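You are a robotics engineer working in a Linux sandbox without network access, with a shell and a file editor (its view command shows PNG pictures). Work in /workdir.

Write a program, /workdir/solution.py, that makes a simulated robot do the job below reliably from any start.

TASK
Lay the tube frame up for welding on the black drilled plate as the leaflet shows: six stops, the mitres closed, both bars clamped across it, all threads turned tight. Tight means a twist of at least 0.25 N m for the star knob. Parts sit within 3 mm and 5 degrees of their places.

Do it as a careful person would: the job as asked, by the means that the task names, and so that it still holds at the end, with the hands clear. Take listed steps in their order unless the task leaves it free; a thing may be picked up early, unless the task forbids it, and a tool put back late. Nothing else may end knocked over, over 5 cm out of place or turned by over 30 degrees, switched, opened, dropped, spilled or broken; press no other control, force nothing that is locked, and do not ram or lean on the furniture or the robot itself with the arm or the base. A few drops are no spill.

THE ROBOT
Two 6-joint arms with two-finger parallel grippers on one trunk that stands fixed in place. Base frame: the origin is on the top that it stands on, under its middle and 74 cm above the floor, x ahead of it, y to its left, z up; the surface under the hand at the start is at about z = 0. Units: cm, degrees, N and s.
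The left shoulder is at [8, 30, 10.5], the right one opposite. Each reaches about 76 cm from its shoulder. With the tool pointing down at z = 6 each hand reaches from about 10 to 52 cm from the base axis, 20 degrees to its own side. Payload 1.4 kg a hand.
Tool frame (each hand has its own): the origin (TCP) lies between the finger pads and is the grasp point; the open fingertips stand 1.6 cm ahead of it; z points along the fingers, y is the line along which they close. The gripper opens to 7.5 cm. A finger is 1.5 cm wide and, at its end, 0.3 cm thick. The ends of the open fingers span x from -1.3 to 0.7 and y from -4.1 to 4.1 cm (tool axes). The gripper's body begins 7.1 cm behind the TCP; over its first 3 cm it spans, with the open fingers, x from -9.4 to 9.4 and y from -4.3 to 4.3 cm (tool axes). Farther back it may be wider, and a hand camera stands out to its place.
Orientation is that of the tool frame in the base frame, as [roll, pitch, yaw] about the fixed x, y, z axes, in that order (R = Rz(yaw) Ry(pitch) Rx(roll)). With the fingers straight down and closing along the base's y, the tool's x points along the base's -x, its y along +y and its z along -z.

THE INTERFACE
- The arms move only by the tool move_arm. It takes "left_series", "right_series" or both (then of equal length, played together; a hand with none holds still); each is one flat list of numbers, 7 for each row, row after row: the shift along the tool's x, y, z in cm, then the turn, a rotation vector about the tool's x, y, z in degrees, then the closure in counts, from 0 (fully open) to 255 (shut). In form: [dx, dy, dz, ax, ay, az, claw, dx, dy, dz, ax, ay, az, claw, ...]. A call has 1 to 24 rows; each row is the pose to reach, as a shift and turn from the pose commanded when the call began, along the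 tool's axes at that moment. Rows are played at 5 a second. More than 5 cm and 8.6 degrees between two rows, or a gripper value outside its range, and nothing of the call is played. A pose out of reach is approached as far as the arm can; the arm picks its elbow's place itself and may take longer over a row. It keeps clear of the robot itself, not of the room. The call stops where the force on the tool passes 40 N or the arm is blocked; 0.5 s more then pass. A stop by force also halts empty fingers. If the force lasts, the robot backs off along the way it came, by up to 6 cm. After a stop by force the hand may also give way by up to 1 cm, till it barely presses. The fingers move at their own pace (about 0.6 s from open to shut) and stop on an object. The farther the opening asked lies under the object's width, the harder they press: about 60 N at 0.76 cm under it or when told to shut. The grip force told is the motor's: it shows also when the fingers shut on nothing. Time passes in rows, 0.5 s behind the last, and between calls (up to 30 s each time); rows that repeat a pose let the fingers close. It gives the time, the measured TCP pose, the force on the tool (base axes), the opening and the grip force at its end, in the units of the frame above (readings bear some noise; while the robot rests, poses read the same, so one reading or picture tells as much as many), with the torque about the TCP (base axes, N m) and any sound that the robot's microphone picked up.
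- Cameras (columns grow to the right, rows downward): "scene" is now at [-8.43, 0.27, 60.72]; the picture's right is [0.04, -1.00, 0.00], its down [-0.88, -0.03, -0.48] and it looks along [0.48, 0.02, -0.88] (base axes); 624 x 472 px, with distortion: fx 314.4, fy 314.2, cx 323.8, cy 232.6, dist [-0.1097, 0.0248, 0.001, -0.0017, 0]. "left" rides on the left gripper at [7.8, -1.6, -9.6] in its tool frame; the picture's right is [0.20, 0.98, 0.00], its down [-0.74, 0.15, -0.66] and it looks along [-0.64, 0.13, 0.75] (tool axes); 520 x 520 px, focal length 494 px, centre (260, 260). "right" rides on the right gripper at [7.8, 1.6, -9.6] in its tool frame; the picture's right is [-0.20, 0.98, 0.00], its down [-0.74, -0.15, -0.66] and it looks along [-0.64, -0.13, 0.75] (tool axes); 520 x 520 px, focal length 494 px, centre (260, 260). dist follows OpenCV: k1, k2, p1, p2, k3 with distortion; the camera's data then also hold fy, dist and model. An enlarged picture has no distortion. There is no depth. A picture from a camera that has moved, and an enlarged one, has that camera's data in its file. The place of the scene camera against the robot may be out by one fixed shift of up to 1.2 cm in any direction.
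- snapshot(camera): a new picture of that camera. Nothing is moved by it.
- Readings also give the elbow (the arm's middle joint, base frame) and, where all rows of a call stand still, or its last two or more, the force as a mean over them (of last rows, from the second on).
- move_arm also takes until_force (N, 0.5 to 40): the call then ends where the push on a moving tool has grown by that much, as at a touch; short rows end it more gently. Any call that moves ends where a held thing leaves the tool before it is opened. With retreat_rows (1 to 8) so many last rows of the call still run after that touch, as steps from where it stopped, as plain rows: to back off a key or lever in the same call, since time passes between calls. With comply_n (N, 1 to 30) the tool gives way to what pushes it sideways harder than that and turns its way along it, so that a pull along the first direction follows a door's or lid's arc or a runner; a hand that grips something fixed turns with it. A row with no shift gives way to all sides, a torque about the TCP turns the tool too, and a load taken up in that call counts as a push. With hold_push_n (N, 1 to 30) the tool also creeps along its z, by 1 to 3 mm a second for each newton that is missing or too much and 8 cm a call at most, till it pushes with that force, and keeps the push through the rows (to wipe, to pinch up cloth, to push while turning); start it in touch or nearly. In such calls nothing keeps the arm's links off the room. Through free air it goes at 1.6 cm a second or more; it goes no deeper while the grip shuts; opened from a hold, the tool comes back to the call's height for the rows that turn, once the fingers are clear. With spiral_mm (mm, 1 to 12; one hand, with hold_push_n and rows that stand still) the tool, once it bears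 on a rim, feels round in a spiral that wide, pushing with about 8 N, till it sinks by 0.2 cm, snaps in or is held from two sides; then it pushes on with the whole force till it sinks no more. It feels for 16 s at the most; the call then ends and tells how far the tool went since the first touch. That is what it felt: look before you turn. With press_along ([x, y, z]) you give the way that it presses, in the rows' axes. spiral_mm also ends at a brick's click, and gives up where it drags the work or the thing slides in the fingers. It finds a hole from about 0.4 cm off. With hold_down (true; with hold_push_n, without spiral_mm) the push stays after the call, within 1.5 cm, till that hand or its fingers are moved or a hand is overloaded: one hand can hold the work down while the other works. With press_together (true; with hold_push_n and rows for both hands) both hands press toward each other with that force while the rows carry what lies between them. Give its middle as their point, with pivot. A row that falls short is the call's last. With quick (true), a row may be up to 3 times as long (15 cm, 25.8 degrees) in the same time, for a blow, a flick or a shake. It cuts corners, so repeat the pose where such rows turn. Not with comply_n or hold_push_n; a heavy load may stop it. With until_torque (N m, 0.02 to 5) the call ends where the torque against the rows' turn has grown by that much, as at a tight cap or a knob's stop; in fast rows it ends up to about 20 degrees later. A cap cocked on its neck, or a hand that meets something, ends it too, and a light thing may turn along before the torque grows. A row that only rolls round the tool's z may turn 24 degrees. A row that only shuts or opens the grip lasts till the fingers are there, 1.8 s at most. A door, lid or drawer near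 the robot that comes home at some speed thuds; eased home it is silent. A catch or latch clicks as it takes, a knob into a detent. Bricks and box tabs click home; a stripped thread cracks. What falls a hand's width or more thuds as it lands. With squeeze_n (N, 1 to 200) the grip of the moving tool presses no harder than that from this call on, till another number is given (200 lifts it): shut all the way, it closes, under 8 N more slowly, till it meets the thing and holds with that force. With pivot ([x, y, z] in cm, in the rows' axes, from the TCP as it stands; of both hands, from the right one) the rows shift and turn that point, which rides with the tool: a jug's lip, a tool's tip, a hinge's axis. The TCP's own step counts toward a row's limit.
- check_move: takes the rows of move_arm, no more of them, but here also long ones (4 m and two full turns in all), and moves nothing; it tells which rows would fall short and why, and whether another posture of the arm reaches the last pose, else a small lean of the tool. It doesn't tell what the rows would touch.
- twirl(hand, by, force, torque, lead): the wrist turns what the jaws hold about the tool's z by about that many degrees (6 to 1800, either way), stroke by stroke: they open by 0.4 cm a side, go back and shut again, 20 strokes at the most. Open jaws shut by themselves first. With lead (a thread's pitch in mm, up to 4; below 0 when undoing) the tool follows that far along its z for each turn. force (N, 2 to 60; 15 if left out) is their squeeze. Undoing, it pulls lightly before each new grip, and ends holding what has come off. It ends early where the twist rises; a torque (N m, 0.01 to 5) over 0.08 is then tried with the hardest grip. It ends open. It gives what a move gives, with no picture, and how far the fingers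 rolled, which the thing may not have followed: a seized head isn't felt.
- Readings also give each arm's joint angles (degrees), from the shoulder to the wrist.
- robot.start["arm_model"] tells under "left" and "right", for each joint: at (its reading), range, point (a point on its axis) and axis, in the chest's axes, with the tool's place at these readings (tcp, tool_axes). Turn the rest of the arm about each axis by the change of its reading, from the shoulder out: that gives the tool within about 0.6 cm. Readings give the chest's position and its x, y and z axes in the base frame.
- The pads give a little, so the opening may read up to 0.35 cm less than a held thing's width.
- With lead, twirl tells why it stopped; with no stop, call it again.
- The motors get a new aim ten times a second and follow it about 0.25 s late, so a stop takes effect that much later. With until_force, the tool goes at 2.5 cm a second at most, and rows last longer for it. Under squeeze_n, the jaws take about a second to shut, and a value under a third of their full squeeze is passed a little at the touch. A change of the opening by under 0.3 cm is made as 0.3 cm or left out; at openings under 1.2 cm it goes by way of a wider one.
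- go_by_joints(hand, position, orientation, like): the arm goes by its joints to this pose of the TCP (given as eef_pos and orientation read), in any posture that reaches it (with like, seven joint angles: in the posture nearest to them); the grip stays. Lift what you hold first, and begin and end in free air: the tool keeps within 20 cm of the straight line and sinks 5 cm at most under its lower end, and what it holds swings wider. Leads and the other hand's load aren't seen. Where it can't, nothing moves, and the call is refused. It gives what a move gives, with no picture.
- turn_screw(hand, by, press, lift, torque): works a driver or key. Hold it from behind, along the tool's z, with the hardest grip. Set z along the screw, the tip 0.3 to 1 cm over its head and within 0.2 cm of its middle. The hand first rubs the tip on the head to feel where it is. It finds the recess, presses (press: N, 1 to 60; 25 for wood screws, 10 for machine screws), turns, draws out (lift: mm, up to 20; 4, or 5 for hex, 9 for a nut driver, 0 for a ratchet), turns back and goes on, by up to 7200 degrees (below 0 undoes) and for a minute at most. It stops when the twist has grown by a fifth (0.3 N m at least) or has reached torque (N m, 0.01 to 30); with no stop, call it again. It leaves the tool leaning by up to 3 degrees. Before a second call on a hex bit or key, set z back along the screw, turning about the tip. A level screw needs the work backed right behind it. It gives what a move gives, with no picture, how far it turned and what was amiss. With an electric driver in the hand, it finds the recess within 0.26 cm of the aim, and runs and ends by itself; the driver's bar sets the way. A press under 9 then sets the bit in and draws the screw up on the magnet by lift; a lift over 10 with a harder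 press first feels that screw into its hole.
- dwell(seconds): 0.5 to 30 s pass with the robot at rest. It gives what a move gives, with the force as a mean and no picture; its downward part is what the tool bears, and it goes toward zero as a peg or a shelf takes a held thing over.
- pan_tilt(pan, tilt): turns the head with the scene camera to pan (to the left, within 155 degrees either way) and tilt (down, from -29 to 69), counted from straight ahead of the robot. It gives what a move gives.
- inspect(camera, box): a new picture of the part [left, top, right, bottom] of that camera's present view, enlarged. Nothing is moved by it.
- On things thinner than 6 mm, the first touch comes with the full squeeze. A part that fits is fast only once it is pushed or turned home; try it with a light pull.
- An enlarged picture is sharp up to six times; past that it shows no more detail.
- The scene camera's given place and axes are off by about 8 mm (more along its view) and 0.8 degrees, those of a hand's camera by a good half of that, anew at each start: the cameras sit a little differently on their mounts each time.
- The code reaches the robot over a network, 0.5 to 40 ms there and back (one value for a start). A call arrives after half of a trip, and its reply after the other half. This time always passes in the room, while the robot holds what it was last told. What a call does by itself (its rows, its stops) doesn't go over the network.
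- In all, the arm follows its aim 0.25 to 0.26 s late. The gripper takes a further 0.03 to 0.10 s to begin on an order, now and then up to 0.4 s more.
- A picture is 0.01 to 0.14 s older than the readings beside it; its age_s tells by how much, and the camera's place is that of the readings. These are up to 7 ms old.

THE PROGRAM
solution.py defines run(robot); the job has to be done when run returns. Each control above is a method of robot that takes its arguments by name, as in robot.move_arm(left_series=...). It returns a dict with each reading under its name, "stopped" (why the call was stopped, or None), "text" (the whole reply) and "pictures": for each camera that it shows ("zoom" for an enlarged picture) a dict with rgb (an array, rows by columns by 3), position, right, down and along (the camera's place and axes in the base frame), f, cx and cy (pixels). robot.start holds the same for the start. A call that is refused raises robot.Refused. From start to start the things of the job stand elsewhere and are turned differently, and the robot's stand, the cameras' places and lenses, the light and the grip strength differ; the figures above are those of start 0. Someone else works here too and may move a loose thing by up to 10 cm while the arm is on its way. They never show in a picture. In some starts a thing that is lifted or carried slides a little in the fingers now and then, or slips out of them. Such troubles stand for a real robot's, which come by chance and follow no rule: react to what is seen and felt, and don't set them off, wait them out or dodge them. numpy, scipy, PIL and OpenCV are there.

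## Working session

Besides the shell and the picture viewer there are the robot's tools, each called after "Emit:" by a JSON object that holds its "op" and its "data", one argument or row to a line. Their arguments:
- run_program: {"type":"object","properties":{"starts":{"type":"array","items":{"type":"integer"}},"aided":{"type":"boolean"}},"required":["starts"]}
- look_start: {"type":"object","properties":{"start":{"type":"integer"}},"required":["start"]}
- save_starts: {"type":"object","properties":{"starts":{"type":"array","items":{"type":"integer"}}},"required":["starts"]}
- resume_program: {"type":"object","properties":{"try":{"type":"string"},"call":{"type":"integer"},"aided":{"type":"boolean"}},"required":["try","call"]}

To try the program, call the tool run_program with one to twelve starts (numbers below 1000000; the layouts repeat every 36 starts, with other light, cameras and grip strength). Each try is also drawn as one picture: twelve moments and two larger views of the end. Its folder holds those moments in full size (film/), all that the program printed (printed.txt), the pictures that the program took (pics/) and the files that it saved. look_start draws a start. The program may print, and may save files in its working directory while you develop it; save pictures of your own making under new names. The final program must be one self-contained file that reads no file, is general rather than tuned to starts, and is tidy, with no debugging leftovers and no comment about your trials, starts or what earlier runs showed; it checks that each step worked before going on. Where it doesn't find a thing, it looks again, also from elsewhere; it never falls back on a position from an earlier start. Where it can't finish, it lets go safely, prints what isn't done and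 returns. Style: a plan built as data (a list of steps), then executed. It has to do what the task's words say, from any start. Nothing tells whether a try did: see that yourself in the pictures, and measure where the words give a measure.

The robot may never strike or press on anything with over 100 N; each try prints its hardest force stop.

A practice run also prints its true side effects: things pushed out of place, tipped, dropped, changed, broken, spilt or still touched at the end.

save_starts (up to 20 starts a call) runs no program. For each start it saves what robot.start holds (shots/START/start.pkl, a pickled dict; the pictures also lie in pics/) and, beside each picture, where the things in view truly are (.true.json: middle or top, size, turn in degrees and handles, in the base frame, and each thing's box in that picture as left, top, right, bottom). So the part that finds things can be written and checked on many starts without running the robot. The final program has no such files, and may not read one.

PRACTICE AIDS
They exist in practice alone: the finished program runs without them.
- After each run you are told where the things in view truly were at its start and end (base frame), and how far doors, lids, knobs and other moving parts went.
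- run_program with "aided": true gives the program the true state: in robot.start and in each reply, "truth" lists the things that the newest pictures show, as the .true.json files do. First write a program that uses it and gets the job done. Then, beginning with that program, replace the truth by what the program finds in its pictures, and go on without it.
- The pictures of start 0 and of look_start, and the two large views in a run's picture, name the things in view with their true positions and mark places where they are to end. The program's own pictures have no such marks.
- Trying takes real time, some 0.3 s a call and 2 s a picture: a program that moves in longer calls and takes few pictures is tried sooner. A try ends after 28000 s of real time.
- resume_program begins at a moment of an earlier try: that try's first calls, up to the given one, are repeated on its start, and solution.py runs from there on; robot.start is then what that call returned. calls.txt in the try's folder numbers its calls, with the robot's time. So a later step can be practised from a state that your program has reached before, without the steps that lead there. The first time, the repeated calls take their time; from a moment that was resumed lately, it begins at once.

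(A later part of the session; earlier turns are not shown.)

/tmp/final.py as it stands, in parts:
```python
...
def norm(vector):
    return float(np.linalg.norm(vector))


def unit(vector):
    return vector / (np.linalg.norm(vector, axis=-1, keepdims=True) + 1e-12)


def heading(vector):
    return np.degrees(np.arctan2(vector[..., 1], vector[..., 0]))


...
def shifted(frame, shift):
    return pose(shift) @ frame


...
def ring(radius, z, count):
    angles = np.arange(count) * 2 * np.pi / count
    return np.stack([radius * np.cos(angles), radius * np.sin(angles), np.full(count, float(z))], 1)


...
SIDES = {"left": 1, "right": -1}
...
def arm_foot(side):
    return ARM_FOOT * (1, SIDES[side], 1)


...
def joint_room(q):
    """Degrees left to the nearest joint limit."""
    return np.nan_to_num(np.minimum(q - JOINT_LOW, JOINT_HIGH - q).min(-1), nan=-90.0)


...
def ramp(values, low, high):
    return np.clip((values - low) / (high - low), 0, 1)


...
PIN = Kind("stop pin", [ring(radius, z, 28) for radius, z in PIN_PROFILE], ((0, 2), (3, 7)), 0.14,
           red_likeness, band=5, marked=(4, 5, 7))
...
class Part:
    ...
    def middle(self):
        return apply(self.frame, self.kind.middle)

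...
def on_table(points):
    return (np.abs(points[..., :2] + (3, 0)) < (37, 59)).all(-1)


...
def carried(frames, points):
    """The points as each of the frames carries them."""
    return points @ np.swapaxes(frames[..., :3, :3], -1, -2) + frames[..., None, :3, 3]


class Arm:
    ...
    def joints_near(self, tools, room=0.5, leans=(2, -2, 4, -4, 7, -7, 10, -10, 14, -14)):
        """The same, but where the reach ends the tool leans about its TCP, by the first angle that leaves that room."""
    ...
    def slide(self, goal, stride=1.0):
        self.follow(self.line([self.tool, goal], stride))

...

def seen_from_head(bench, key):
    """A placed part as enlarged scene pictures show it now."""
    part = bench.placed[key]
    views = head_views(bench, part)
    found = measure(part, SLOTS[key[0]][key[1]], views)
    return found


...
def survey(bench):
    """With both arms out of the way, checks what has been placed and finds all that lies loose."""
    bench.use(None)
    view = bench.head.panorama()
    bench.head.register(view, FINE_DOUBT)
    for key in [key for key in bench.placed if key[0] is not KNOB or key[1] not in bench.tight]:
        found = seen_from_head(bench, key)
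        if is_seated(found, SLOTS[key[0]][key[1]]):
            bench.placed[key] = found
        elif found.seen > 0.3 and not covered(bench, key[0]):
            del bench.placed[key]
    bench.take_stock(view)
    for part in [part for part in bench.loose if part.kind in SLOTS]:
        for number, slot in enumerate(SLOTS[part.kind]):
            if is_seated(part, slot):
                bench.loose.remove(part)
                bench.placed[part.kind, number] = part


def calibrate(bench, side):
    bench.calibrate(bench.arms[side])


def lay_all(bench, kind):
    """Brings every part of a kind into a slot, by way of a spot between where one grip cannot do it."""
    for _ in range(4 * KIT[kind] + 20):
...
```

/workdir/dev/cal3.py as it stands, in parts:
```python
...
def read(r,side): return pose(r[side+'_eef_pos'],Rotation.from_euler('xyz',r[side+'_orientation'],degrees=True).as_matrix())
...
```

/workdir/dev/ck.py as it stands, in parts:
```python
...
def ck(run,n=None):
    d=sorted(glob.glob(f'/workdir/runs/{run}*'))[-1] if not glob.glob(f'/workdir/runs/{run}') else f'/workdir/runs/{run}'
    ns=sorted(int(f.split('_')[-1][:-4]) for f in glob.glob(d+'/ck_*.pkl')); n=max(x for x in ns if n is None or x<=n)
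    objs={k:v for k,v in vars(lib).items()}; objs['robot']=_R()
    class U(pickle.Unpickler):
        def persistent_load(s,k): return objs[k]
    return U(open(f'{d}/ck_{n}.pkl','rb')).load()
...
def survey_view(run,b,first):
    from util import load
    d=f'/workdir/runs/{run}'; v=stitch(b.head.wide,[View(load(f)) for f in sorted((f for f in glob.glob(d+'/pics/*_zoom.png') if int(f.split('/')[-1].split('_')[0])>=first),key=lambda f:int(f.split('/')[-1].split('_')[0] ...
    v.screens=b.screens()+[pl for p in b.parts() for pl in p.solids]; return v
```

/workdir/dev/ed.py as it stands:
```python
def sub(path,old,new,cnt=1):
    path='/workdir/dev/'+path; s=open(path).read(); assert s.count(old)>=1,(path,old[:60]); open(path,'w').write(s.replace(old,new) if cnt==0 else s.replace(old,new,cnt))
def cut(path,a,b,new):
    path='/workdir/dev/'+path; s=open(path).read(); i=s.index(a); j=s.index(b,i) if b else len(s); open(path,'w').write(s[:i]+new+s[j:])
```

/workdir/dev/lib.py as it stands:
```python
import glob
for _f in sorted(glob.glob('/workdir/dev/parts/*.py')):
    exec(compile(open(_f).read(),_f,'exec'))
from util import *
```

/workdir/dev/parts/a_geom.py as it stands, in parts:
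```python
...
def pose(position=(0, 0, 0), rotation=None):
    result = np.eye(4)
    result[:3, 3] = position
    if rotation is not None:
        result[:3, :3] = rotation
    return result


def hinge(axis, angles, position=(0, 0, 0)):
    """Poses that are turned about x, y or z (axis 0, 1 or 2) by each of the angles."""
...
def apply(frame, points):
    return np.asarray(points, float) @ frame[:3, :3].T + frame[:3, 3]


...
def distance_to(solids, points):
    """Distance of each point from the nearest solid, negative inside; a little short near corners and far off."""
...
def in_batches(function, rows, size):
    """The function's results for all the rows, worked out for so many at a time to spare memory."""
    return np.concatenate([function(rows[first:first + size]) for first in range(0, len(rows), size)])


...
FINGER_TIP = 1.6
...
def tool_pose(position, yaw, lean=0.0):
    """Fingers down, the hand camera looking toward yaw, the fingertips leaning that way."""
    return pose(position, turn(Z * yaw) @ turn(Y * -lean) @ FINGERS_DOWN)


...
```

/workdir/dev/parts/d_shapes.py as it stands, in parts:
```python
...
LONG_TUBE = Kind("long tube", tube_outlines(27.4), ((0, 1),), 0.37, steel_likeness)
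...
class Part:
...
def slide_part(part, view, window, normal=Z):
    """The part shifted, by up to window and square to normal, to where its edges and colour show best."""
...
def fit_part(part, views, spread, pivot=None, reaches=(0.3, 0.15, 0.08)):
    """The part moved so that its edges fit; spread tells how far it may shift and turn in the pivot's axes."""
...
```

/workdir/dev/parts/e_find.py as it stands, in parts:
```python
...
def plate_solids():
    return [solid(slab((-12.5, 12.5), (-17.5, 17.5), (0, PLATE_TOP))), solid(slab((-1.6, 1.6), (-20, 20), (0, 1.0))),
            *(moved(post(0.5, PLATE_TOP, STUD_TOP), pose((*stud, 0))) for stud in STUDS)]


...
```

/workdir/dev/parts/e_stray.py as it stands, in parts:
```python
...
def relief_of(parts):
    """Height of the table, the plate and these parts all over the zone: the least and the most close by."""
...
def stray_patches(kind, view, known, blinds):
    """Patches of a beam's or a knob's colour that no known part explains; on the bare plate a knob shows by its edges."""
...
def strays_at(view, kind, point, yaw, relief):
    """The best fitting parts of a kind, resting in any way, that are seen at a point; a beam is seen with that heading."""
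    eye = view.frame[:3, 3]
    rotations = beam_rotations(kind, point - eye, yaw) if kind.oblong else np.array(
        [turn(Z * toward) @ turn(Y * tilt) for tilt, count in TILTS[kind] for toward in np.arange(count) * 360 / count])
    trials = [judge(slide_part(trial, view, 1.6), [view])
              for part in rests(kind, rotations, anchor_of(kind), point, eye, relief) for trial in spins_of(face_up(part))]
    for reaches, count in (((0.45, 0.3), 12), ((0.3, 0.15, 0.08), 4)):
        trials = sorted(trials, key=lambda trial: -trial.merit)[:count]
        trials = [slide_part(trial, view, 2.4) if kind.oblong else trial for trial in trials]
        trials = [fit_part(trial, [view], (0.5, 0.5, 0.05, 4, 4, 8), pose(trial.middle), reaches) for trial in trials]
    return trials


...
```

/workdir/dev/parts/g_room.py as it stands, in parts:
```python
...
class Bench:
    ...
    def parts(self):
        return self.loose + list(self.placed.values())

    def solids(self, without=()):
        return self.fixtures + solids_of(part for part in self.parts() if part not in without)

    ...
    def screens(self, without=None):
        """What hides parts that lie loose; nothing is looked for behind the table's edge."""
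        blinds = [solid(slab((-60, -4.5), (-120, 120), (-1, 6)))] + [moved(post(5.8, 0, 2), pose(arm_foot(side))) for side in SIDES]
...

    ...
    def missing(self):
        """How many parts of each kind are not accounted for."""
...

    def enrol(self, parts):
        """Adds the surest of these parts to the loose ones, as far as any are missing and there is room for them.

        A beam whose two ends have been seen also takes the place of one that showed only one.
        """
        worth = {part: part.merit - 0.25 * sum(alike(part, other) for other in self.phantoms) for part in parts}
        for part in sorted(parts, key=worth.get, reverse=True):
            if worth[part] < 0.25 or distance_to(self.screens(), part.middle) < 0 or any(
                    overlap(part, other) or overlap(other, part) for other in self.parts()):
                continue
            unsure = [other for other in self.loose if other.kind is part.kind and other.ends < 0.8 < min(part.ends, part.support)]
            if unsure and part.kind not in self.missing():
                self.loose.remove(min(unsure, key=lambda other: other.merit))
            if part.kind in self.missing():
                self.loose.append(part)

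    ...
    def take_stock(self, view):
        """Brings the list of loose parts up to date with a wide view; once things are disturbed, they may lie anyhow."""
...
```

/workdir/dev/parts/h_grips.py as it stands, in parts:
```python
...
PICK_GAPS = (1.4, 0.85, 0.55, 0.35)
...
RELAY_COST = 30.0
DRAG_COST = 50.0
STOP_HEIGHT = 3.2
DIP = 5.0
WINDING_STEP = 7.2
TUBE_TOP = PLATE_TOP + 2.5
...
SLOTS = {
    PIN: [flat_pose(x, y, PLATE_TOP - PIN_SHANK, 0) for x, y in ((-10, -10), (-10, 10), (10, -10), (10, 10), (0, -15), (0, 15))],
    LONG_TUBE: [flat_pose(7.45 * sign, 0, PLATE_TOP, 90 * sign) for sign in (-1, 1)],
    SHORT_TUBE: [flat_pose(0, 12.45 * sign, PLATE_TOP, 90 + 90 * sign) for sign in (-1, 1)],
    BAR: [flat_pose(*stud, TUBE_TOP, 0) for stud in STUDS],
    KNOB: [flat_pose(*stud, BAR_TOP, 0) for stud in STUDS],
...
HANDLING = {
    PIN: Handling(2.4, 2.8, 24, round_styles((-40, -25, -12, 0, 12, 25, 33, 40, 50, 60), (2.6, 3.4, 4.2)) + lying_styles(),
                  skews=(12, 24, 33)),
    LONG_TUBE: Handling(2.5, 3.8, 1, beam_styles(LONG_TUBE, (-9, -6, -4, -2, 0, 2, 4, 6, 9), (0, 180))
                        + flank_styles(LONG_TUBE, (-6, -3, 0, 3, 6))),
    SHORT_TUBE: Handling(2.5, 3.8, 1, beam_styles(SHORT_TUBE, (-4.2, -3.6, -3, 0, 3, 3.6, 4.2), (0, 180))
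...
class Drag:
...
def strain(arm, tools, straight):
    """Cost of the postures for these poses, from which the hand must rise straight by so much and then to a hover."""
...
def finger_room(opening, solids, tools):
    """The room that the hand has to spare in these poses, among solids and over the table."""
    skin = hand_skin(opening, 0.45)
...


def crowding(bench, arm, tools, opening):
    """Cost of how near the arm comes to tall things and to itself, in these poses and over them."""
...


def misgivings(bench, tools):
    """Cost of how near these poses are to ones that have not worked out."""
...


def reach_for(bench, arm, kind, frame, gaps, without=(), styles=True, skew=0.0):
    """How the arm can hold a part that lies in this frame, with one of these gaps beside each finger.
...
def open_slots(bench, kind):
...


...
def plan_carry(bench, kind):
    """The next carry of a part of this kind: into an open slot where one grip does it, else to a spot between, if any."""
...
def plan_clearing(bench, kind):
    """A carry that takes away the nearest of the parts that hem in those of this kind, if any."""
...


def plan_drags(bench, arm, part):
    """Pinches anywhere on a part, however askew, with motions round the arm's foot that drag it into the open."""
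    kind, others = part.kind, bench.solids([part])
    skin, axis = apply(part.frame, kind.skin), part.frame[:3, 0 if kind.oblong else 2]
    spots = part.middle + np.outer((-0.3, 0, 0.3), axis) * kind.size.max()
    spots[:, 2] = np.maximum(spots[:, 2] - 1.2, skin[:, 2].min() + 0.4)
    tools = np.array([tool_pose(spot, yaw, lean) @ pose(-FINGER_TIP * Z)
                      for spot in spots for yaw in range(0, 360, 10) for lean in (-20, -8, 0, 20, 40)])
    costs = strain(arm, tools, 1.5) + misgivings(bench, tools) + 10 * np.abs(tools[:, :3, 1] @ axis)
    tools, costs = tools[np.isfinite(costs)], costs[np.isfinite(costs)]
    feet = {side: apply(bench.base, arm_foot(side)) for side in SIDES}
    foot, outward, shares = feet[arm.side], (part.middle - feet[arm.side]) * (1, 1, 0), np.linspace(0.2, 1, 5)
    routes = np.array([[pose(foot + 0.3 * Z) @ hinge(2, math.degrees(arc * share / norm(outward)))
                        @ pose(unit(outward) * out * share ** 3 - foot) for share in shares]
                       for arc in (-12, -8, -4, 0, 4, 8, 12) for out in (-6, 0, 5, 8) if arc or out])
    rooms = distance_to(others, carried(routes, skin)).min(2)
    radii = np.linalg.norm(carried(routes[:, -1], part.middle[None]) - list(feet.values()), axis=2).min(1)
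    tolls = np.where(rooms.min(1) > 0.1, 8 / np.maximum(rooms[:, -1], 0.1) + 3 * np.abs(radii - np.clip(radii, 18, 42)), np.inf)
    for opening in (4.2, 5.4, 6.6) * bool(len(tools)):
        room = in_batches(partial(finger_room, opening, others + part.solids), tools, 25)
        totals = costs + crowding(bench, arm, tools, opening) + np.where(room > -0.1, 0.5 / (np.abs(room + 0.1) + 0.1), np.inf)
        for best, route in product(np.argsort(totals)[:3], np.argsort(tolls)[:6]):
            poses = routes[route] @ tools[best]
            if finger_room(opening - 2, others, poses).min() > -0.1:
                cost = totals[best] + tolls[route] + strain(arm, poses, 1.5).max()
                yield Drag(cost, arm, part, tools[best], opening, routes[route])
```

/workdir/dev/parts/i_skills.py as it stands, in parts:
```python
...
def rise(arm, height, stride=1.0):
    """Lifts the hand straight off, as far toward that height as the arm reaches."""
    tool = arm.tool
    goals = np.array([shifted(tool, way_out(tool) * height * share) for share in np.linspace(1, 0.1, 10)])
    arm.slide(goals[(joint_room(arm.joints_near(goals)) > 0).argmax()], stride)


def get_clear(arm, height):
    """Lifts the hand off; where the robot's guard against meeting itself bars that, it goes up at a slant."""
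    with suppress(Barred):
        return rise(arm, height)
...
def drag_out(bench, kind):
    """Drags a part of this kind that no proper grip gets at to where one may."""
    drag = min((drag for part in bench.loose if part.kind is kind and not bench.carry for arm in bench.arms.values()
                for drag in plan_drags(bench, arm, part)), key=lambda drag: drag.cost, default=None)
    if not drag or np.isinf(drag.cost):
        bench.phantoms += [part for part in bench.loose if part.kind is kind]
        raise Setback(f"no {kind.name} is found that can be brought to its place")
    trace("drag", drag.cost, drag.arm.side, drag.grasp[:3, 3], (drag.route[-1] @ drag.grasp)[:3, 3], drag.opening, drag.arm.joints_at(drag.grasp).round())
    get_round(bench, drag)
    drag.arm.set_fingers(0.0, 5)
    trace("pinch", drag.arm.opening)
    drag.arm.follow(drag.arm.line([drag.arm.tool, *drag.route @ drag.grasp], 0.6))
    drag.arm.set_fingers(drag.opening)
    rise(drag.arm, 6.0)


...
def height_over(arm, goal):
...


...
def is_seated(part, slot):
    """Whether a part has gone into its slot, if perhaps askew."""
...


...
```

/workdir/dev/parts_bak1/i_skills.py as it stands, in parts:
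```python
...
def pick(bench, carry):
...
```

```bash
cd /workdir/dev; cat > /tmp/b.py <<'EOF'
import sys; sys.path.insert(0,'/workdir/dev')
from ck import *
import time
np.set_printoptions(precision=2,suppress=True,linewidth=170)
b=ck('054_start249',331)
b.loose=[p for p in b.loose if not (p.kind is LONG_TUBE and p.tilt>45)]
v=survey_view('054_start249',b,314)
k=LONG_TUBE; known=b.parts(); relief=relief_of(known)
blinds=b.screens()[len(plate_solids()):]
sp=stray_patches(k,v,known,blinds)[:8]; print([(p.round(1),y) for p,y in sp])
for point,yaw in sp[:3]:
    for p in strays_at(v,k,point,yaw,relief): print(p.middle,round(p.tilt),p.frame[:3,1],'m%.2f s%.2f c%.2f v%.2f e%.2f'%(p.merit,p.support,p.colour,p.seen,p.ends))
    print()
c=apply(b.base,np.array([37.6,28.4,1.3])); print(c)
for roll in (90,-90):
  for yaw in (0,):
    f=pose(c)@hinge(2,yaw)@hinge(0,roll)@pose(-k.middle); p=Part(k,f)
    p=fit_part(slide_part(p,v,1.0),[v],(0.5,0.5,0.05,4,4,8),pose(p.middle),(0.3,0.15,0.08)); print(roll,p.middle,round(p.tilt),p.frame[:3,1],'m%.2f s%.2f c%.2f v%.2f e%.2f'%(p.merit,p.support,p.colour,p.seen,p.ends))
EOF
OMP_NUM_THREADS=1 python3 /tmp/b.py; sed -n '/^class Part/,$p' parts/d_shapes.py
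```

```text
[(array([ 0.4, 26.2,  4.6]), np.float64(3.0)), (array([ -0.8, -16.6,   4.6]), np.float64(0.0)), (array([ -0.4, -16.6,   4.6]), np.float64(0.0)), (array([  0.4, -16.6,   4.6]), np.float64(0.0)), (array([ -0. , -16.6,   4.6]), np.float64(0.0)), (array([  0.8, -16.6,   4.6]), np.float64(0.0)), (array([11.6, -4.2,  4.6]), np.float64(90.0)), (array([11.6,  4.2,  4.6]), np.float64(90.0))]
[-0.62 26.26  4.18] 69 [-0.13  0.35 -0.93] m0.42 s0.54 c0.96 v0.94 e0.58
[ 0.44 26.91  2.68] 71 [-0.1   0.32 -0.94] m0.42 s0.54 c0.96 v0.82 e0.62
[ 3.04 26.98  1.37] 88 [ 0.01 -0.04  1.  ] m0.49 s0.60 c0.99 v0.80 e0.71
[ 3.13 27.13  1.26] 89 [ 0.01 -0.02  1.  ] m0.51 s0.63 c0.99 v0.80 e0.70

[ -2.54 -14.48   8.71] 66 [-0.24 -0.46  0.86] m0.40 s0.49 c0.82 v1.00 e0.65
[ -2.66 -14.41   8.97] 63 [-0.23 -0.49  0.84] m0.38 s0.47 c0.82 v1.00 e0.62
[ -2.61 -15.05   8.55] 23 [ 0.   -0.97  0.26] m0.30 s0.50 c0.63 v1.00 e0.42
[ -2.32 -14.59   8.33] 66 [-0.25 -0.45  0.86] m0.43 s0.52 c0.87 v0.99 e0.67

[ -2.35 -14.97   8.76] 23 [ 0.01 -0.97  0.24] m0.31 s0.51 c0.63 v1.00 e0.46
[ -2.56 -14.48   8.73] 65 [-0.23 -0.46  0.86] m0.43 s0.50 c0.82 v1.00 e0.71
[ -3.18 -15.01   8.75] 24 [-0.   -0.96  0.27] m0.30 s0.54 c0.62 v1.00 e0.35
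[ -2.64 -14.41   8.98] 66 [-0.25 -0.45  0.86] m0.34 s0.44 c0.82 v1.00 e0.54

[ 3.2  27.56  1.3 ]
90 [ 3.08 27.36  1.31] 91 [ 0.01 -0.02  1.  ] m0.82 s0.93 c0.99 v0.81 e0.83
-90 [ 3.19 27.38  1.29] 88 [ 0.    0.03 -1.  ] m0.35 s0.61 c0.83 v0.73 e0.24
class Part:
    kind: Kind
    frame: np.ndarray
    support: float = 0.0
    colour: float = 0.0
    seen: float = 0.0
    ends: float = 1.0

    @property
    def middle(self):
        return apply(self.frame, self.kind.middle)

    @property
    def solids(self):
        return [moved(tier, self.frame) for tier in self.kind.tiers]

    @property
    def tilt(self):
        return angle_between(self.frame[:3, 2], Z)

    @property
    def askew(self):
        return 3 < self.tilt % 90 < 87

    @property
    def merit(self):
        return self.support * min(1.0, self.colour + 0.2) * self.seen ** 0.2 * (0.5 + 0.5 * self.ends)


def solids_of(parts):
    return [planes for part in parts for planes in part.solids]


def spins_of(part):
    """The part as it is, and a star knob also turned by a third and two thirds of a lobe."""
    return [Part(part.kind, part.frame @ hinge(2, spin)) for spin in ((0, 17, 34) if part.kind is KNOB else (0,))]


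def visible_edges(part, view):
    """Edge points that the view should show (in the part's frame), their pixels and normals, and their share of all."""
    points, directions = part.kind.outline(apply(inverse(part.frame), view.frame[:3, 3]), part.frame[2, :3])
    shown = view.shows(apply(part.frame, points))
    pixels, ahead = (view.project(apply(part.frame, points[shown] + step * directions[shown])) for step in (0, 0.01))
    return points[shown], pixels, unit(ahead - pixels)[:, ::-1] * (1, -1), shown.sum() / max(len(shown), 1)


def visible_paint(part, view):
    points = apply(part.frame, part.kind.painted(apply(inverse(part.frame), view.frame[:3, 3]), part.frame[2, :3]))
    return view.project(points[view.shows(points)])


def judge(part, views):
    """Notes how much of the part is in view, and how well its edges, its ends and its colour bear it out."""
    hits, places, colours, shares = [], [], [], []
    for view in views:
        points, pixels, normals, share = visible_edges(part, view)
        shares.append(share)
        if len(pixels) > 8:
            scale = view.scale_at(part.middle)
            offset, found = find_edges(view.shade, pixels, normals, 2.0 + scale / 20, 0, 0.012)
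            hits += list(found & (np.abs(offset) < 0.7 + scale / 24))
            places += list(np.where(np.abs(points[:, 1]) < 1.2, points[:, 0], 0))
            paint = visible_paint(part, view)
            colours += list(view.likeness(part.kind.likeness, paint)) if len(paint) else []
    part.support, part.colour, part.seen = np.mean(hits or 0), (sum(colours) + 0.25) / (len(colours) + 0.5), max(shares)
    if part.kind.oblong:
        ends = [np.array(hits)[sign * np.array(places) > 3] for sign in (-1, 1)]
        part.ends = np.mean([end.mean() if len(end) > 3 else 0.5 for end in ends])
    return part


def slide_part(part, view, window, normal=Z):
    """The part shifted, by up to window and square to normal, to where its edges and colour show best."""
    _, pixels, normals, _ = visible_edges(part, view)
    paint = visible_paint(part, view)
    if len(pixels) < 10:
        return part
    scale = view.scale_at(part.middle)
    stride = max(1.0, scale / 12)
    steps = np.arange(-math.ceil(window * scale / stride), math.ceil(window * scale / stride) + 1) * stride
    shifts = np.stack(np.meshgrid(steps, steps), -1).reshape(-1, 2)
    keep = np.linspace(0, len(pixels) - 1, min(len(pixels), 70)).astype(int)
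    spots, across = pixels[keep, None] + shifts, normals[keep, None] * stride * 0.8
    change = reduce(np.maximum, cv2.split(cv2.absdiff(sample(view.shade, spots + across), sample(view.shade, spots - across))))
    score = (change / (change + 0.1)).mean(0) - 0.03 * (shifts ** 2).sum(1) / steps[-1] ** 2
    if len(paint):
        score += 0.4 * view.likeness(part.kind.likeness, paint[::len(paint) // 16 + 1, None] + shifts).mean(0)
    top = apply(part.frame, Z * part.kind.size[2] * 0.8)
    eye, ray = view.frame[:3, 3], view.rays(view.project(top) + shifts[score.argmax()])
    return Part(part.kind, shifted(part.frame, eye + ray * ((top - eye) @ normal) / (ray @ normal) - top))


def fit_part(part, views, spread, pivot=None, reaches=(0.3, 0.15, 0.08)):
    """The part moved so that its edges fit; spread tells how far it may shift and turn in the pivot's axes."""
    pivot = pose(part.frame[:3, 3]) if pivot is None else pivot
    step = np.zeros(6)
    for reach in reaches:
        trial, found = Part(part.kind, nudge_about(pivot, step) @ part.frame), []
        for view in views:
            points, pixels, normals, _ = visible_edges(trial, view)
            if len(points) > 8:
                offset, good = find_edges(view.shade, pixels, normals, max(2.0, reach * view.scale_at(trial.middle)), 0, 0.01)
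                found.append((view, points[good], (pixels + normals * offset[:, None])[good], normals[good]))
        if not found:
            break

        def residual(value):
            frame = nudge_about(pivot, value) @ part.frame
            return np.concatenate([((view.project(apply(frame, points)) - target) * normals).sum(1)
                                   for view, points, target, normals in found])

        step, _ = solve(residual, step, spread, 0.3 + 4 * reach, 3)
    return judge(Part(part.kind, nudge_about(pivot, step) @ part.frame), views)
```

```bash
cd /workdir/dev; cat > /tmp/c.py <<'EOF'
import sys; sys.path.insert(0,'/workdir/dev')
from ck import *
import time
np.set_printoptions(precision=2,suppress=True,linewidth=170)
bench=ck('054_start233',268); part=[p for p in bench.loose if p.kind is PIN][0]; arm=bench.arms['right']
kind, others = part.kind, bench.solids([part])
skin, axis = apply(part.frame, kind.skin), part.frame[:3, 0 if kind.oblong else 2]
print('room now',distance_to(others,skin).min())
spots = part.middle + np.outer((-0.3, 0, 0.3), axis) * kind.size.max()
spots[:, 2] = np.maximum(spots[:, 2] - 1.2, skin[:, 2].min() + 0.4)
idx=[(i,yaw,lean) for i in range(3) for yaw in range(0, 360, 10) for lean in (-20, -8, 0, 20, 40)]
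tools = np.array([tool_pose(spots[i], yaw, lean) @ pose(-FINGER_TIP * Z) for i,yaw,lean in idx])
costs = strain(arm, tools, 1.5) + misgivings(bench, tools) + 10 * np.abs(tools[:, :3, 1] @ axis)
ok=np.isfinite(costs); idx=np.array(idx)[ok]; tools, costs = tools[ok], costs[ok]; print(len(tools))
for opening in (4.2,5.4,6.6):
    room = in_batches(partial(finger_room, opening, others + part.solids), tools, 25)
    cr=crowding(bench, arm, tools, opening)
    tot=costs+cr+np.where(room > -0.1, 0.5 / (np.abs(room + 0.1) + 0.1), np.inf)
    print(opening,(room>-0.1).sum(),np.isfinite(cr).sum(),np.isfinite(tot).sum())
    for i in np.argsort(tot)[:4]: print('  ',idx[i],room[i],cr[i],costs[i])
    for i in np.argsort(-room-100*np.isfinite(cr))[:4]: print('  r',idx[i],room[i],cr[i],costs[i])
EOF
OMP_NUM_THREADS=1 python3 /tmp/c.py; grep -n "def hand_skin" -B22 -A16 parts/*.py | cut -d- -f3- | cut -c1-170
```

```text
room now -0.04185295
277
4.2 1 193 1
   [ 1  0 20] 0.16549072265625 3.8846810658772783 4.050798830082535
   [  2 270  40] -0.6825007438659668 9.125866360134548 10.821707256909056
   [  2 280 -20] -3.225193405151367 inf 11.456110457137644
   [  2 280  -8] -2.0555957794189452 inf 10.669156306697332
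  r [ 1  0 20] 0.16549072265625 3.8846810658772783 4.050798830082535
  r [  2 350  20] -0.1502899169921875 9.288075764973957 5.612149297233485
  r [ 2  0 20] -0.27152099609375 9.901309543185764 4.060641372680238
  r [ 2 60 20] -0.27804412841796877 8.371573554144966 6.491090528144512
5.4 1 173 1
   [ 1  0 20] 0.16549072265625 3.980153401692708 4.050798830082535
   [  2 270  40] -0.863287353515625 inf 10.821707256909056
   [  2 280 -20] -3.376985454559326 inf 11.456110457137644
   [  2 280  -8] -2.570694351196289 inf 10.669156306697332
  r [ 1  0 20] 0.16549072265625 3.980153401692708 4.050798830082535
  r [  2 350  20] -0.18766822814941406 9.448572794596354 5.612149297233485
  r [ 1 10 20] -0.29782905578613283 6.992575327555339 2.388973123108218
  r [  1 350  20] -0.29782905578613283 3.7148888905843096 5.6016798675403034
6.6 1 150 1
   [ 1  0 20] 0.16549072265625 4.075628916422526 4.050798830082535
   [  2 270  40] -0.9547256469726563 inf 10.821707256909056
   [  2 280 -20] -3.781446838378906 inf 11.456110457137644
   [  2 280  -8] -3.085798645019531 inf 10.669156306697332
  r [ 1  0 20] 0.16549072265625 4.075628916422526 4.050798830082535
  r [  2 350  20] -0.22505035400390624 9.609061347113716 5.612149297233485
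  r [ 2  0 20] -0.3835453033447266 10.41049533420139 4.060641372680238
  r [  1 350  20] -0.40201797485351565 3.775075276692708 5.6016798675403034
                       (-5.6, -3.8, -7.8, 2.5), (4.9, -1.9, -10.8, 2.0), (7.4, -1.6, -11.3, 2.2), (0, 0, 0.5, 0.3)])
LINK_BALLS = [np.array([(2.6, 0, 2.7, 4.9), (1.6, 0, 6.8, 4.8), (2.5, 0, 10, 4.2)]),
              np.array([(2.7, 0, 3.4, 3.0), (1.3, 0, 8.1, 2.5), (1.1, 0, 11.8, 3.0), (0.5, 0, 16, 3.5), (0, 0, 21, 4.0)])]
LINK_SKINS = [skin_of(corners, 2.5) for corners in LINK_SLABS]
LINK_SKINS[1] = LINK_SKINS[1][LINK_SKINS[1][:, 2] > 12]


class Setback(Exception):
    """A step has not worked out this time."""


class Barred(Setback):
    """The hand cannot go on as it was meant to, but nothing has been disturbed."""


def camera_seat(side):
    mirror = np.array([1, SIDES[side], 1])
    axes = CAMERA_AXES * mirror[:, None] * (SIDES[side], 1, 1)
    return pose((7.8, -1.6, -9.6) * mirror, Rotation.from_matrix(axes).as_matrix())


@lru_cache(None)
parts/f_arm.py:41:def hand_skin(opening, spacing):
    slabs = hand_slabs(opening)
    return np.vstack([skin_of(corners, spacing if k < 2 else 2.0) for k, corners in enumerate(slabs)])


def carried(frames, points):
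    """The points as each of the frames carries them."""
    return points @ np.swapaxes(frames[..., :3, :3], -1, -2) + frames[..., None, :3, 3]


class Arm:
    """Moves one arm by poses in the plate's frame; held is the part in its fingers, placed in the tool frame."""

    def __init__(self, robot, side, base):
        self.robot, self.side, self.base = robot, side, base
        self.errors, self.certainty = np.zeros(len(ERROR_SPREAD)), np.diag(ERROR_SPREAD ** -2.0)
        self.sightings, self.misfits = [], []
```

```bash
cd /workdir/dev; cp -r parts parts_bak12; cat > /tmp/e2.py <<'EOF'
import sys; sys.path.insert(0,'/workdir/dev')
from ed import *
sub('parts/e_stray.py','''        trials = [fit_part(trial, [view], (0.5, 0.5, 0.05, 4, 4, 8), pose(trial.middle), reaches) for trial in trials]
    return trials
''','''        trials = [fit_part(trial, [view], spread, pose(trial.middle), reaches) for trial in trials]
    beside = [Part(kind, shifted(trial.frame, step * unit(np.cross(Z, trial.frame[:3, 0]))))
              for trial in trials for step in (-0.6, -0.3, 0.3, 0.6) if kind.oblong and trial.support < 0.85]
    return trials + [fit_part(trial, [view], spread, pose(trial.middle)) for trial in beside]
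''')
sub('parts/e_stray.py','''    eye = view.frame[:3, 3]
    rotations = beam''','''    eye, spread = view.frame[:3, 3], (0.5, 0.5, 0.05, 4, 4, 8)
    rotations = beam''')
sub('parts/g_room.py','distance_to(self.screens(), part.middle) < 0 or any(','distance_to(self.screens(), part.middle) < -0.55 or any(')
sub('parts/i_skills.py','''    arm.slide(goals[(joint_room(arm.joints_near(goals)) > 0).argmax()], stride)
''','''    try:
        arm.slide(goals[(joint_room(arm.joints_near(goals)) > 0).argmax()], stride)
    except Barred:
        if height_over(arm, tool) < 0.6 * height:
            raise
''')
cut('parts/h_grips.py','def plan_drags(',None,'''def tolls_of(bench, part, routes):
    """Cost of each series of motions of a part along the table, by how free it then lies and how well in reach."""
    others, skin = bench.solids([part]), apply(part.frame, part.kind.skin)
    rooms = distance_to(others, carried(routes, skin))
    feet = [apply(bench.base, arm_foot(side)) for side in SIDES]
    radii = np.linalg.norm(carried(routes[:, -1], part.middle[None]) - feet, axis=2).min(1)
    tolls = 8 / np.maximum(rooms[:, -1].min(1), 0.4) + 25 * ramp(rooms[:, -1], 4, 1).mean(1)
    free = rooms.min((1, 2)) > min(0.1, distance_to(others, skin).min() - 0.3)
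    return np.where(free & on_table(carried(routes[:, -1], skin)).all(1), tolls + 3 * np.abs(radii - np.clip(radii, 18, 42)), np.inf)


def drags_with(bench, arm, part, tools, costs, opening, routes, tolls):
    """The drags that can be made of the best of these tool poses and the best of these routes."""
    others, costs = bench.solids([part]), costs + strain(arm, tools, 1.5) + misgivings(bench, tools)
    tools, costs = tools[np.isfinite(costs)], costs[np.isfinite(costs)]
    if len(tools):
        room = in_batches(partial(finger_room, opening, others + part.solids), tools, 25)
        costs += crowding(bench, arm, tools, opening) + np.where(room > -0.1, 0.5 / (np.abs(room + 0.1) + 0.1), np.inf)
    for best, route in product(np.argsort(costs)[:5], np.argsort(tolls)[:10]):
        poses = routes[route] @ tools[best]
        if np.isfinite(costs[best] + tolls[route]) and finger_room(max(opening - 2, SHOVE_OPENING), others, poses).min() > -0.25:
            cost = costs[best] + tolls[route] + strain(arm, poses, 1.5).max() + crowding(bench, arm, poses[-1:], opening)[0]
            yield Drag(cost, arm, part, tools[best], opening, routes[route])


def plan_drags(bench, arm, part):
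    """Pinches anywhere on a part, however askew, with motions round the arm's foot that drag it into the open."""
    kind = part.kind
    skin, axis = apply(part.frame, kind.skin), part.frame[:3, 0 if kind.oblong else 2]
    spots = part.middle + np.outer((-0.3, -0.15, 0, 0.15, 0.3), axis) * kind.size.max()
    spots[:, 2] = np.maximum(spots[:, 2] - 1.2, skin[:, 2].min() + 0.4)
    tools = np.array([tool_pose(spot, yaw, lean) @ pose(-FINGER_TIP * Z)
                      for spot in spots for yaw in range(0, 360, 10) for lean in (-20, -8, 0, 10, 20, 40)])
    foot = apply(bench.base, arm_foot(arm.side))
    outward, shares = (part.middle - foot) * (1, 1, 0), np.linspace(0.2, 1, 5)
    routes = np.array([[pose(foot + 0.3 * Z) @ hinge(2, math.degrees(arc * share / norm(outward)))
                        @ pose(unit(outward) * out * share ** bend - foot) for share in shares] for arc in range(-12, 13, 4)
                       for out, bend in ((-6, 3), (0, 1), (2, 1), (5, 3), (8, 3)) if arc or abs(out) > 2])
    tolls = tolls_of(bench, part, routes)
    for opening in (4.2, 5.4, 6.6):
        yield from drags_with(bench, arm, part, tools, 10 * np.abs(tools[:, :3, 1] @ axis), opening, routes, tolls)


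def plan_shoves(bench, arm, part):
    """Pushes with the fingertips, for a part that lies too near another thing for a pinch; a beam goes lengthwise."""
    skin, kind = apply(part.frame, part.kind.skin), part.kind
    for way in np.outer((-1, 1), unit(part.frame[:3, 0] * (1, 1, 0))) if kind.oblong else ring(1, 0, 12):
        spot = part.middle + way * (((skin - part.middle) @ way).min() - 1.6)
        spot[2] = skin[:, 2].min() + 0.55
        tools = np.array([tool_pose(spot, heading(way) + yaw, lean) @ pose(-FINGER_TIP * Z)
                          for yaw in range(0, 360, 15) for lean in (-20, -8, 0, 10, 20, 40)])
        routes = np.array([[pose(way * reach * share) for share in np.linspace(0.2, 1, 5)] for reach in (6, 9, 12)])
        tolls = tolls_of(bench, part, routes)
        if np.isfinite(tolls).any():
            yield from drags_with(bench, arm, part, tools, SHOVE_COST, SHOVE_OPENING, routes, tolls)
''')
sub('parts/h_grips.py','DRAG_COST = 50.0\n','DRAG_COST = 50.0\nSHOVE_COST = 20.0\nSHOVE_OPENING = 0.6\n')
sub('parts/i_skills.py','''    """Drags a part of this kind that no proper grip gets at to where one may."""
    drag = min((drag for part in bench.loose if part.kind is kind and not bench.carry for arm in bench.arms.values()
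                for drag in plan_drags(bench, arm, part)), key=lambda drag: drag.cost, default=None)
''','''    """Drags or shoves a part of this kind that no proper grip gets at to where one may."""
    drag = min((drag for part in bench.loose if part.kind is kind and not bench.carry for arm in bench.arms.values()
                for plan in (plan_drags, plan_shoves) for drag in plan(bench, arm, part)), key=lambda drag: drag.cost, default=None)
''')
sub('parts/j_plan.py','''def seen_from_head(bench, key):
    """A placed part as enlarged scene pictures show it now."""
    part = bench.placed[key]
''','''def seen_from_head(bench, key):
    """The part in a slot as enlarged scene pictures show it now."""
    part = bench.placed.get(key, Part(key[0], SLOTS[key[0]][key[1]]))
''')
sub('parts/j_plan.py','''                bench.placed[part.kind, number] = part


def calibrate''','''                bench.placed[part.kind, number] = part
    for kind in [kind for kind in SLOTS if open_slots(bench, kind)][:bench.disturbed]:
        for number, slot in open_slots(bench, kind).items():
            found = kind in bench.missing() and seen_from_head(bench, (kind, number))
            if found and is_seated(found, slot) and found.support > 0.85 and found.colour > 0.85 and found.seen > 0.3:
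                bench.placed[kind, number] = found


def calibrate''')
EOF
python3 /tmp/e2.py; python3 final.py; cat > /tmp/b.py <<'EOF'
import sys; sys.path.insert(0,'/workdir/dev')
from ck import *
import time
np.set_printoptions(precision=2,suppress=True,linewidth=170)
def show(b,kind):
    t=time.time(); c=plan_carry(b,kind); print('carry',c and (c.cost,c.part.middle,c.number,c.opening),round(time.time()-t,1))
    c=plan_clearing(b,kind); print('clear',c and (c.cost,c.part.middle))
    for part in b.loose:
      if part.kind is kind:
        for arm in b.arms.values():
            for plan in (plan_drags,plan_shoves):
                t=time.time(); d=sorted(plan(b,arm,part),key=lambda d:d.cost); print(part.middle,arm.side,plan.__name__,round(time.time()-t,1),[(round(x.cost,1),x.opening,x.grasp[:3,3],(x.route[-1]@x.grasp)[:3,3]) for x in d[:2]])
b=ck('054_start249',331)
b.loose=[p for p in b.loose if not (p.kind is LONG_TUBE and p.tilt>45)]
v=survey_view('054_start249',b,314); t=time.time(); b.take_stock(v); print(time.time()-t,[(p.middle,round(p.tilt),round(p.merit,2)) for p in b.loose if p.kind is LONG_TUBE])
b.failures=[]
show(b,LONG_TUBE)
b=ck('054_start233',268); show(b,PIN)
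EOF
OMP_NUM_THREADS=1 python3 /tmp/b.py; tail -22 /workdir/runs/054_start253/trace.txt | grep head
```

```text
unused ['run']
undefined []
long [(2106, 133)] 2955 lines
33.15306878089905 [(array([ 2.64, 24.29,  1.24]), 0, np.float64(0.84))]
carry (np.float64(9.479195197892782), array([ 2.64, 24.29,  1.24]), 0, np.float64(5.3)) 0.6
clear None
[ 2.64 24.29  1.24] left plan_drags 5.9 [(np.float64(2.7), 4.2, array([ 2.64, 24.29,  1.97]), array([-3.02, 28.4 ,  2.27])), (np.float64(2.7), 5.4, array([ 2.64, 24.29,  1.97]), array([-3.02, 28.4 ,  2.27]))]
[ 2.64 24.29  1.24] left plan_shoves 1.0 [(np.float64(25.3), 0.6, array([-12.5 ,  24.65,   2.11]), array([-3.51, 24.53,  2.11])), (np.float64(25.5), 0.6, array([-12.5 ,  24.65,   2.11]), array([-6.5 , 24.57,  2.11]))]
[ 2.64 24.29  1.24] right plan_drags 0.2 []
[ 2.64 24.29  1.24] right plan_shoves 0.1 [(np.float64(39.6), 0.6, array([-13.4 ,  23.78,   1.75]), array([-7.4 , 23.7 ,  1.75]))]
carry None 0.5
clear None
[ 15.17 -11.41   1.2 ] left plan_drags 0.1 []
[ 15.17 -11.41   1.2 ] left plan_shoves 0.1 []
[ 15.17 -11.41   1.2 ] right plan_drags 3.7 [(np.float64(43.7), 4.2, array([ 14.62, -11.41,   1.9 ]), array([15.95, -3.21,  2.2 ])), (np.float64(44.5), 5.4, array([ 14.62, -11.41,   1.9 ]), array([15.95, -3.21,  2.2 ]))]
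[ 15.17 -11.41   1.2 ] right plan_shoves 1.2 [(np.float64(52.3), 0.6, array([15.17, -8.14,  2.12]), array([ 15.17, -17.14,   2.12])), (np.float64(52.3), 0.6, array([15.03, -8.4 ,  2.05]), array([ 15.03, -17.4 ,   2.05]))]
[984] head stop p m0.87 s0.93 c0.97 v0.73 #222 0 [-0.08  0.02  0.13 -0.13 -0.59  0.  ]
[985] head stop p m0.85 s0.89 c0.98 v0.79 #223 4 [-0.05 -0.05  0.16 -0.37 -0.58  0.  ]
[986] head stop p m0.75 s0.87 c0.90 v0.49 #224 2 [-0.01  0.03  0.03 -0.11  0.13  0.  ]
[987] head stop p m0.87 s0.93 c0.97 v0.72 #225 1 [-0.05 -0.02  0.05  0.12 -0.33  0.  ]
[988] head stop p m0.85 s0.94 c0.97 v0.63 #226 5 [-0.05  0.02  0.14  0.4  -0.38  0.  ]
[989] head stop p m0.82 s0.92 c0.93 v0.54 #227 3 [-0.01 -0.02  0.09  0.15 -0.25  0.  ]
[991] head long t m0.59 s0.87 c0.99 v0.32 #228 #229 0 [-0.09 -0.19  0.    0.07 -0.01 -0.07]
[993] head long t m0.52 s1.00 c0.98 v0.16 #230 #231 1 [ 0.02 -0.12  0.   -0.09  0.    0.05]
[994] head short  m0.67 s1.00 c0.97 v0.55 #232 0 [-0.05  0.18 -0.    0.    0.    0.01]
[995] head short  m0.62 s0.98 c0.95 v0.43 #233 1 [-0.33  0.14  0.   -0.04  0.    0.35]
[996] head clamp  m0.87 s0.96 c0.96 v0.62 #234 1 [-0.05  0.03  0.01 -0.01 -0.11 -0.03]
[997] head clamp  m0.77 s0.87 c0.94 v0.57 #235 0 [ 0.01  0.08  0.01  0.02 -0.14 -0.14]
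[998] head star k m0.86 s0.93 c1.00 v0.70 #236 0 [ 0.03  0.02 -0.12 -0.05  0.7   0.  ]
[999] head star k m0.80 s0.86 c0.92 v0.70 #237 1 [ 0.04  0.03 -0.04 -0.2   0.58  0.  ]
```

```bash
cd /workdir/dev; cat > /tmp/e3.py <<'EOF'
import sys; sys.path.insert(0,'/workdir/dev')
from ed import *
cut('parts/h_grips.py','def tolls_of(','def drags_with','''def tolls_of(bench, part, routes):
    """Cost of each series of motions of a part along the table, by how well it can then be gripped, or else how free it lies."""
    others, skin = bench.solids([part]), apply(part.frame, part.kind.skin)
    rooms, ends = distance_to(others, carried(routes, skin)), carried(routes[:, -1], skin)
    radii = np.linalg.norm(ends.mean(1)[:, None] - [apply(bench.base, arm_foot(side)) for side in SIDES], axis=2).min(1)
    tolls = 4 / np.maximum(rooms[:, -1].min(1), 0.4) + 15 * ramp(rooms[:, -1], 4, 1).mean(1) + 3 * np.abs(radii - radii.clip(18, 42))
    tolls[(rooms.min((1, 2)) < min(0.1, distance_to(others, skin).min() - 0.3)) | ~on_table(ends).all(1)] = np.inf
    for route in np.flatnonzero(np.isfinite(tolls)):
        picks = [reach_for(bench, arm, part.kind, routes[route, -1] @ part.frame, PICK_GAPS, [part]) for arm in bench.arms.values()]
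        tolls[route] += min(DRAG_COST, *((pick.cost + HANDLING[part.kind].costs).min() for pick in picks))
    return tolls


''')
sub('parts/h_grips.py','for reach in (6, 9, 12)])','for reach in (6, 9, 12, 16)])')
sub('parts/h_grips.py','for arc in range(-12, 13, 4)\n','for arc in range(-16, 17, 4)\n')
EOF
python3 /tmp/e3.py; cat > /tmp/b2.py <<'EOF'
import sys; sys.path.insert(0,'/workdir/dev')
from ck import *
import time
np.set_printoptions(precision=2,suppress=True,linewidth=170)
b=ck('054_start249',331)
b.loose=[p for p in b.loose if not (p.kind is LONG_TUBE and p.tilt>45)]
v=survey_view('054_start249',b,314)
k=LONG_TUBE; known=b.parts(); relief=relief_of(known)
blinds=b.screens()[len(plate_solids()):]
sp=stray_patches(k,v,known,blinds)[:8]
for point,yaw in sp[:1]:
    for p in strays_at(v,k,point,yaw,relief): print(p.middle,round(p.tilt),p.frame[:3,1],'m%.2f s%.2f c%.2f v%.2f e%.2f'%(p.merit,p.support,p.colour,p.seen,p.ends))
EOF
OMP_NUM_THREADS=1 python3 /tmp/b2.py & cat > /tmp/c.py <<'EOF'
exec(open('/tmp/b.py').read().split("b=ck('054_start249'")[0])
b=ck('054_start233',268); show(b,PIN)
EOF
OMP_NUM_THREADS=1 python3 /tmp/c.py; wait
```

```text
[-0.62 26.26  4.18] 69 [-0.13  0.35 -0.93] m0.42 s0.54 c0.96 v0.94 e0.58
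[ 0.44 26.91  2.68] 71 [-0.1   0.32 -0.94] m0.42 s0.54 c0.96 v0.82 e0.62
[ 3.04 26.98  1.37] 88 [ 0.01 -0.04  1.  ] m0.49 s0.60 c0.99 v0.80 e0.71
[ 3.13 27.13  1.26] 89 [ 0.01 -0.02  1.  ] m0.51 s0.63 c0.99 v0.80 e0.70
[-0.67 25.61  4.18] 70 [-0.12  0.33 -0.94] m0.24 s0.30 c0.96 v0.84 e0.67
[-0.59 25.98  4.18] 71 [-0.12  0.32 -0.94] m0.31 s0.41 c0.96 v0.85 e0.56
[-0.59 26.5   4.18] 68 [-0.12  0.38 -0.92] m0.41 s0.52 c0.96 v1.00 e0.58
[-0.55 26.78  4.18] 66 [-0.12  0.4  -0.91] m0.47 s0.55 c0.89 v1.00 e0.71
[ 0.36 26.36  2.68] 71 [-0.09  0.32 -0.94] m0.23 s0.32 c0.97 v0.70 e0.54
[ 0.45 26.69  2.68] 70 [-0.09  0.34 -0.93] m0.41 s0.50 c0.97 v0.77 e0.73
[ 0.46 27.18  2.68] 69 [-0.09  0.36 -0.93] m0.45 s0.54 c0.96 v0.90 e0.71
[ 0.44 27.44  2.68] 68 [-0.09  0.36 -0.93] m0.42 s0.54 c0.90 v1.00 e0.57
[ 3.04 27.36  1.38] 90 [0.01 0.01 1.  ] m0.63 s0.74 c0.99 v0.82 e0.78
[ 3.03 27.22  1.39] 88 [ 0.01 -0.04  1.  ] m0.51 s0.63 c0.99 v0.82 e0.69
[ 3.05 26.69  1.38] 87 [ 0.01 -0.05  1.  ] m0.38 s0.48 c0.99 v0.76 e0.69
[ 3.07 26.4   1.38] 87 [ 0.01 -0.05  1.  ] m0.32 s0.40 c0.83 v0.75 e0.72
[ 3.09 27.62  1.27] 88 [ 0.01 -0.04  1.  ] m0.50 s0.61 c0.99 v0.84 e0.73
[ 3.13 27.33  1.27] 91 [0.01 0.01 1.  ] m0.75 s0.87 c0.99 v0.81 e0.80
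[ 3.12 26.96  1.27] 87 [ 0.01 -0.05  1.  ] m0.43 s0.54 c0.99 v0.76 e0.69
[ 3.13 26.73  1.27] 87 [ 0.01 -0.05  1.  ] m0.37 s0.48 c0.99 v0.70 e0.68
carry None 0.7
clear None
[ 15.17 -11.41   1.2 ] left plan_drags 0.1 []
[ 15.17 -11.41   1.2 ] left plan_shoves 1.0 []
[ 15.17 -11.41   1.2 ] right plan_drags 5.0 [(np.float64(25.3), 4.2, array([ 14.62, -11.41,   1.9 ]), array([ 11.61, -26.83,   2.2 ])), (np.float64(25.6), 5.4, array([ 14.62, -11.41,   1.9 ]), array([ 11.61, -26.83,   2.2 ]))]
[ 15.17 -11.41   1.2 ] right plan_shoves 2.1 [(np.float64(64.0), 0.6, array([15.17, -8.14,  2.12]), array([ 15.17, -17.14,   2.12])), (np.float64(64.0), 0.6, array([15.03, -8.4 ,  2.05]), array([ 15.03, -17.4 ,   2.05]))]
```

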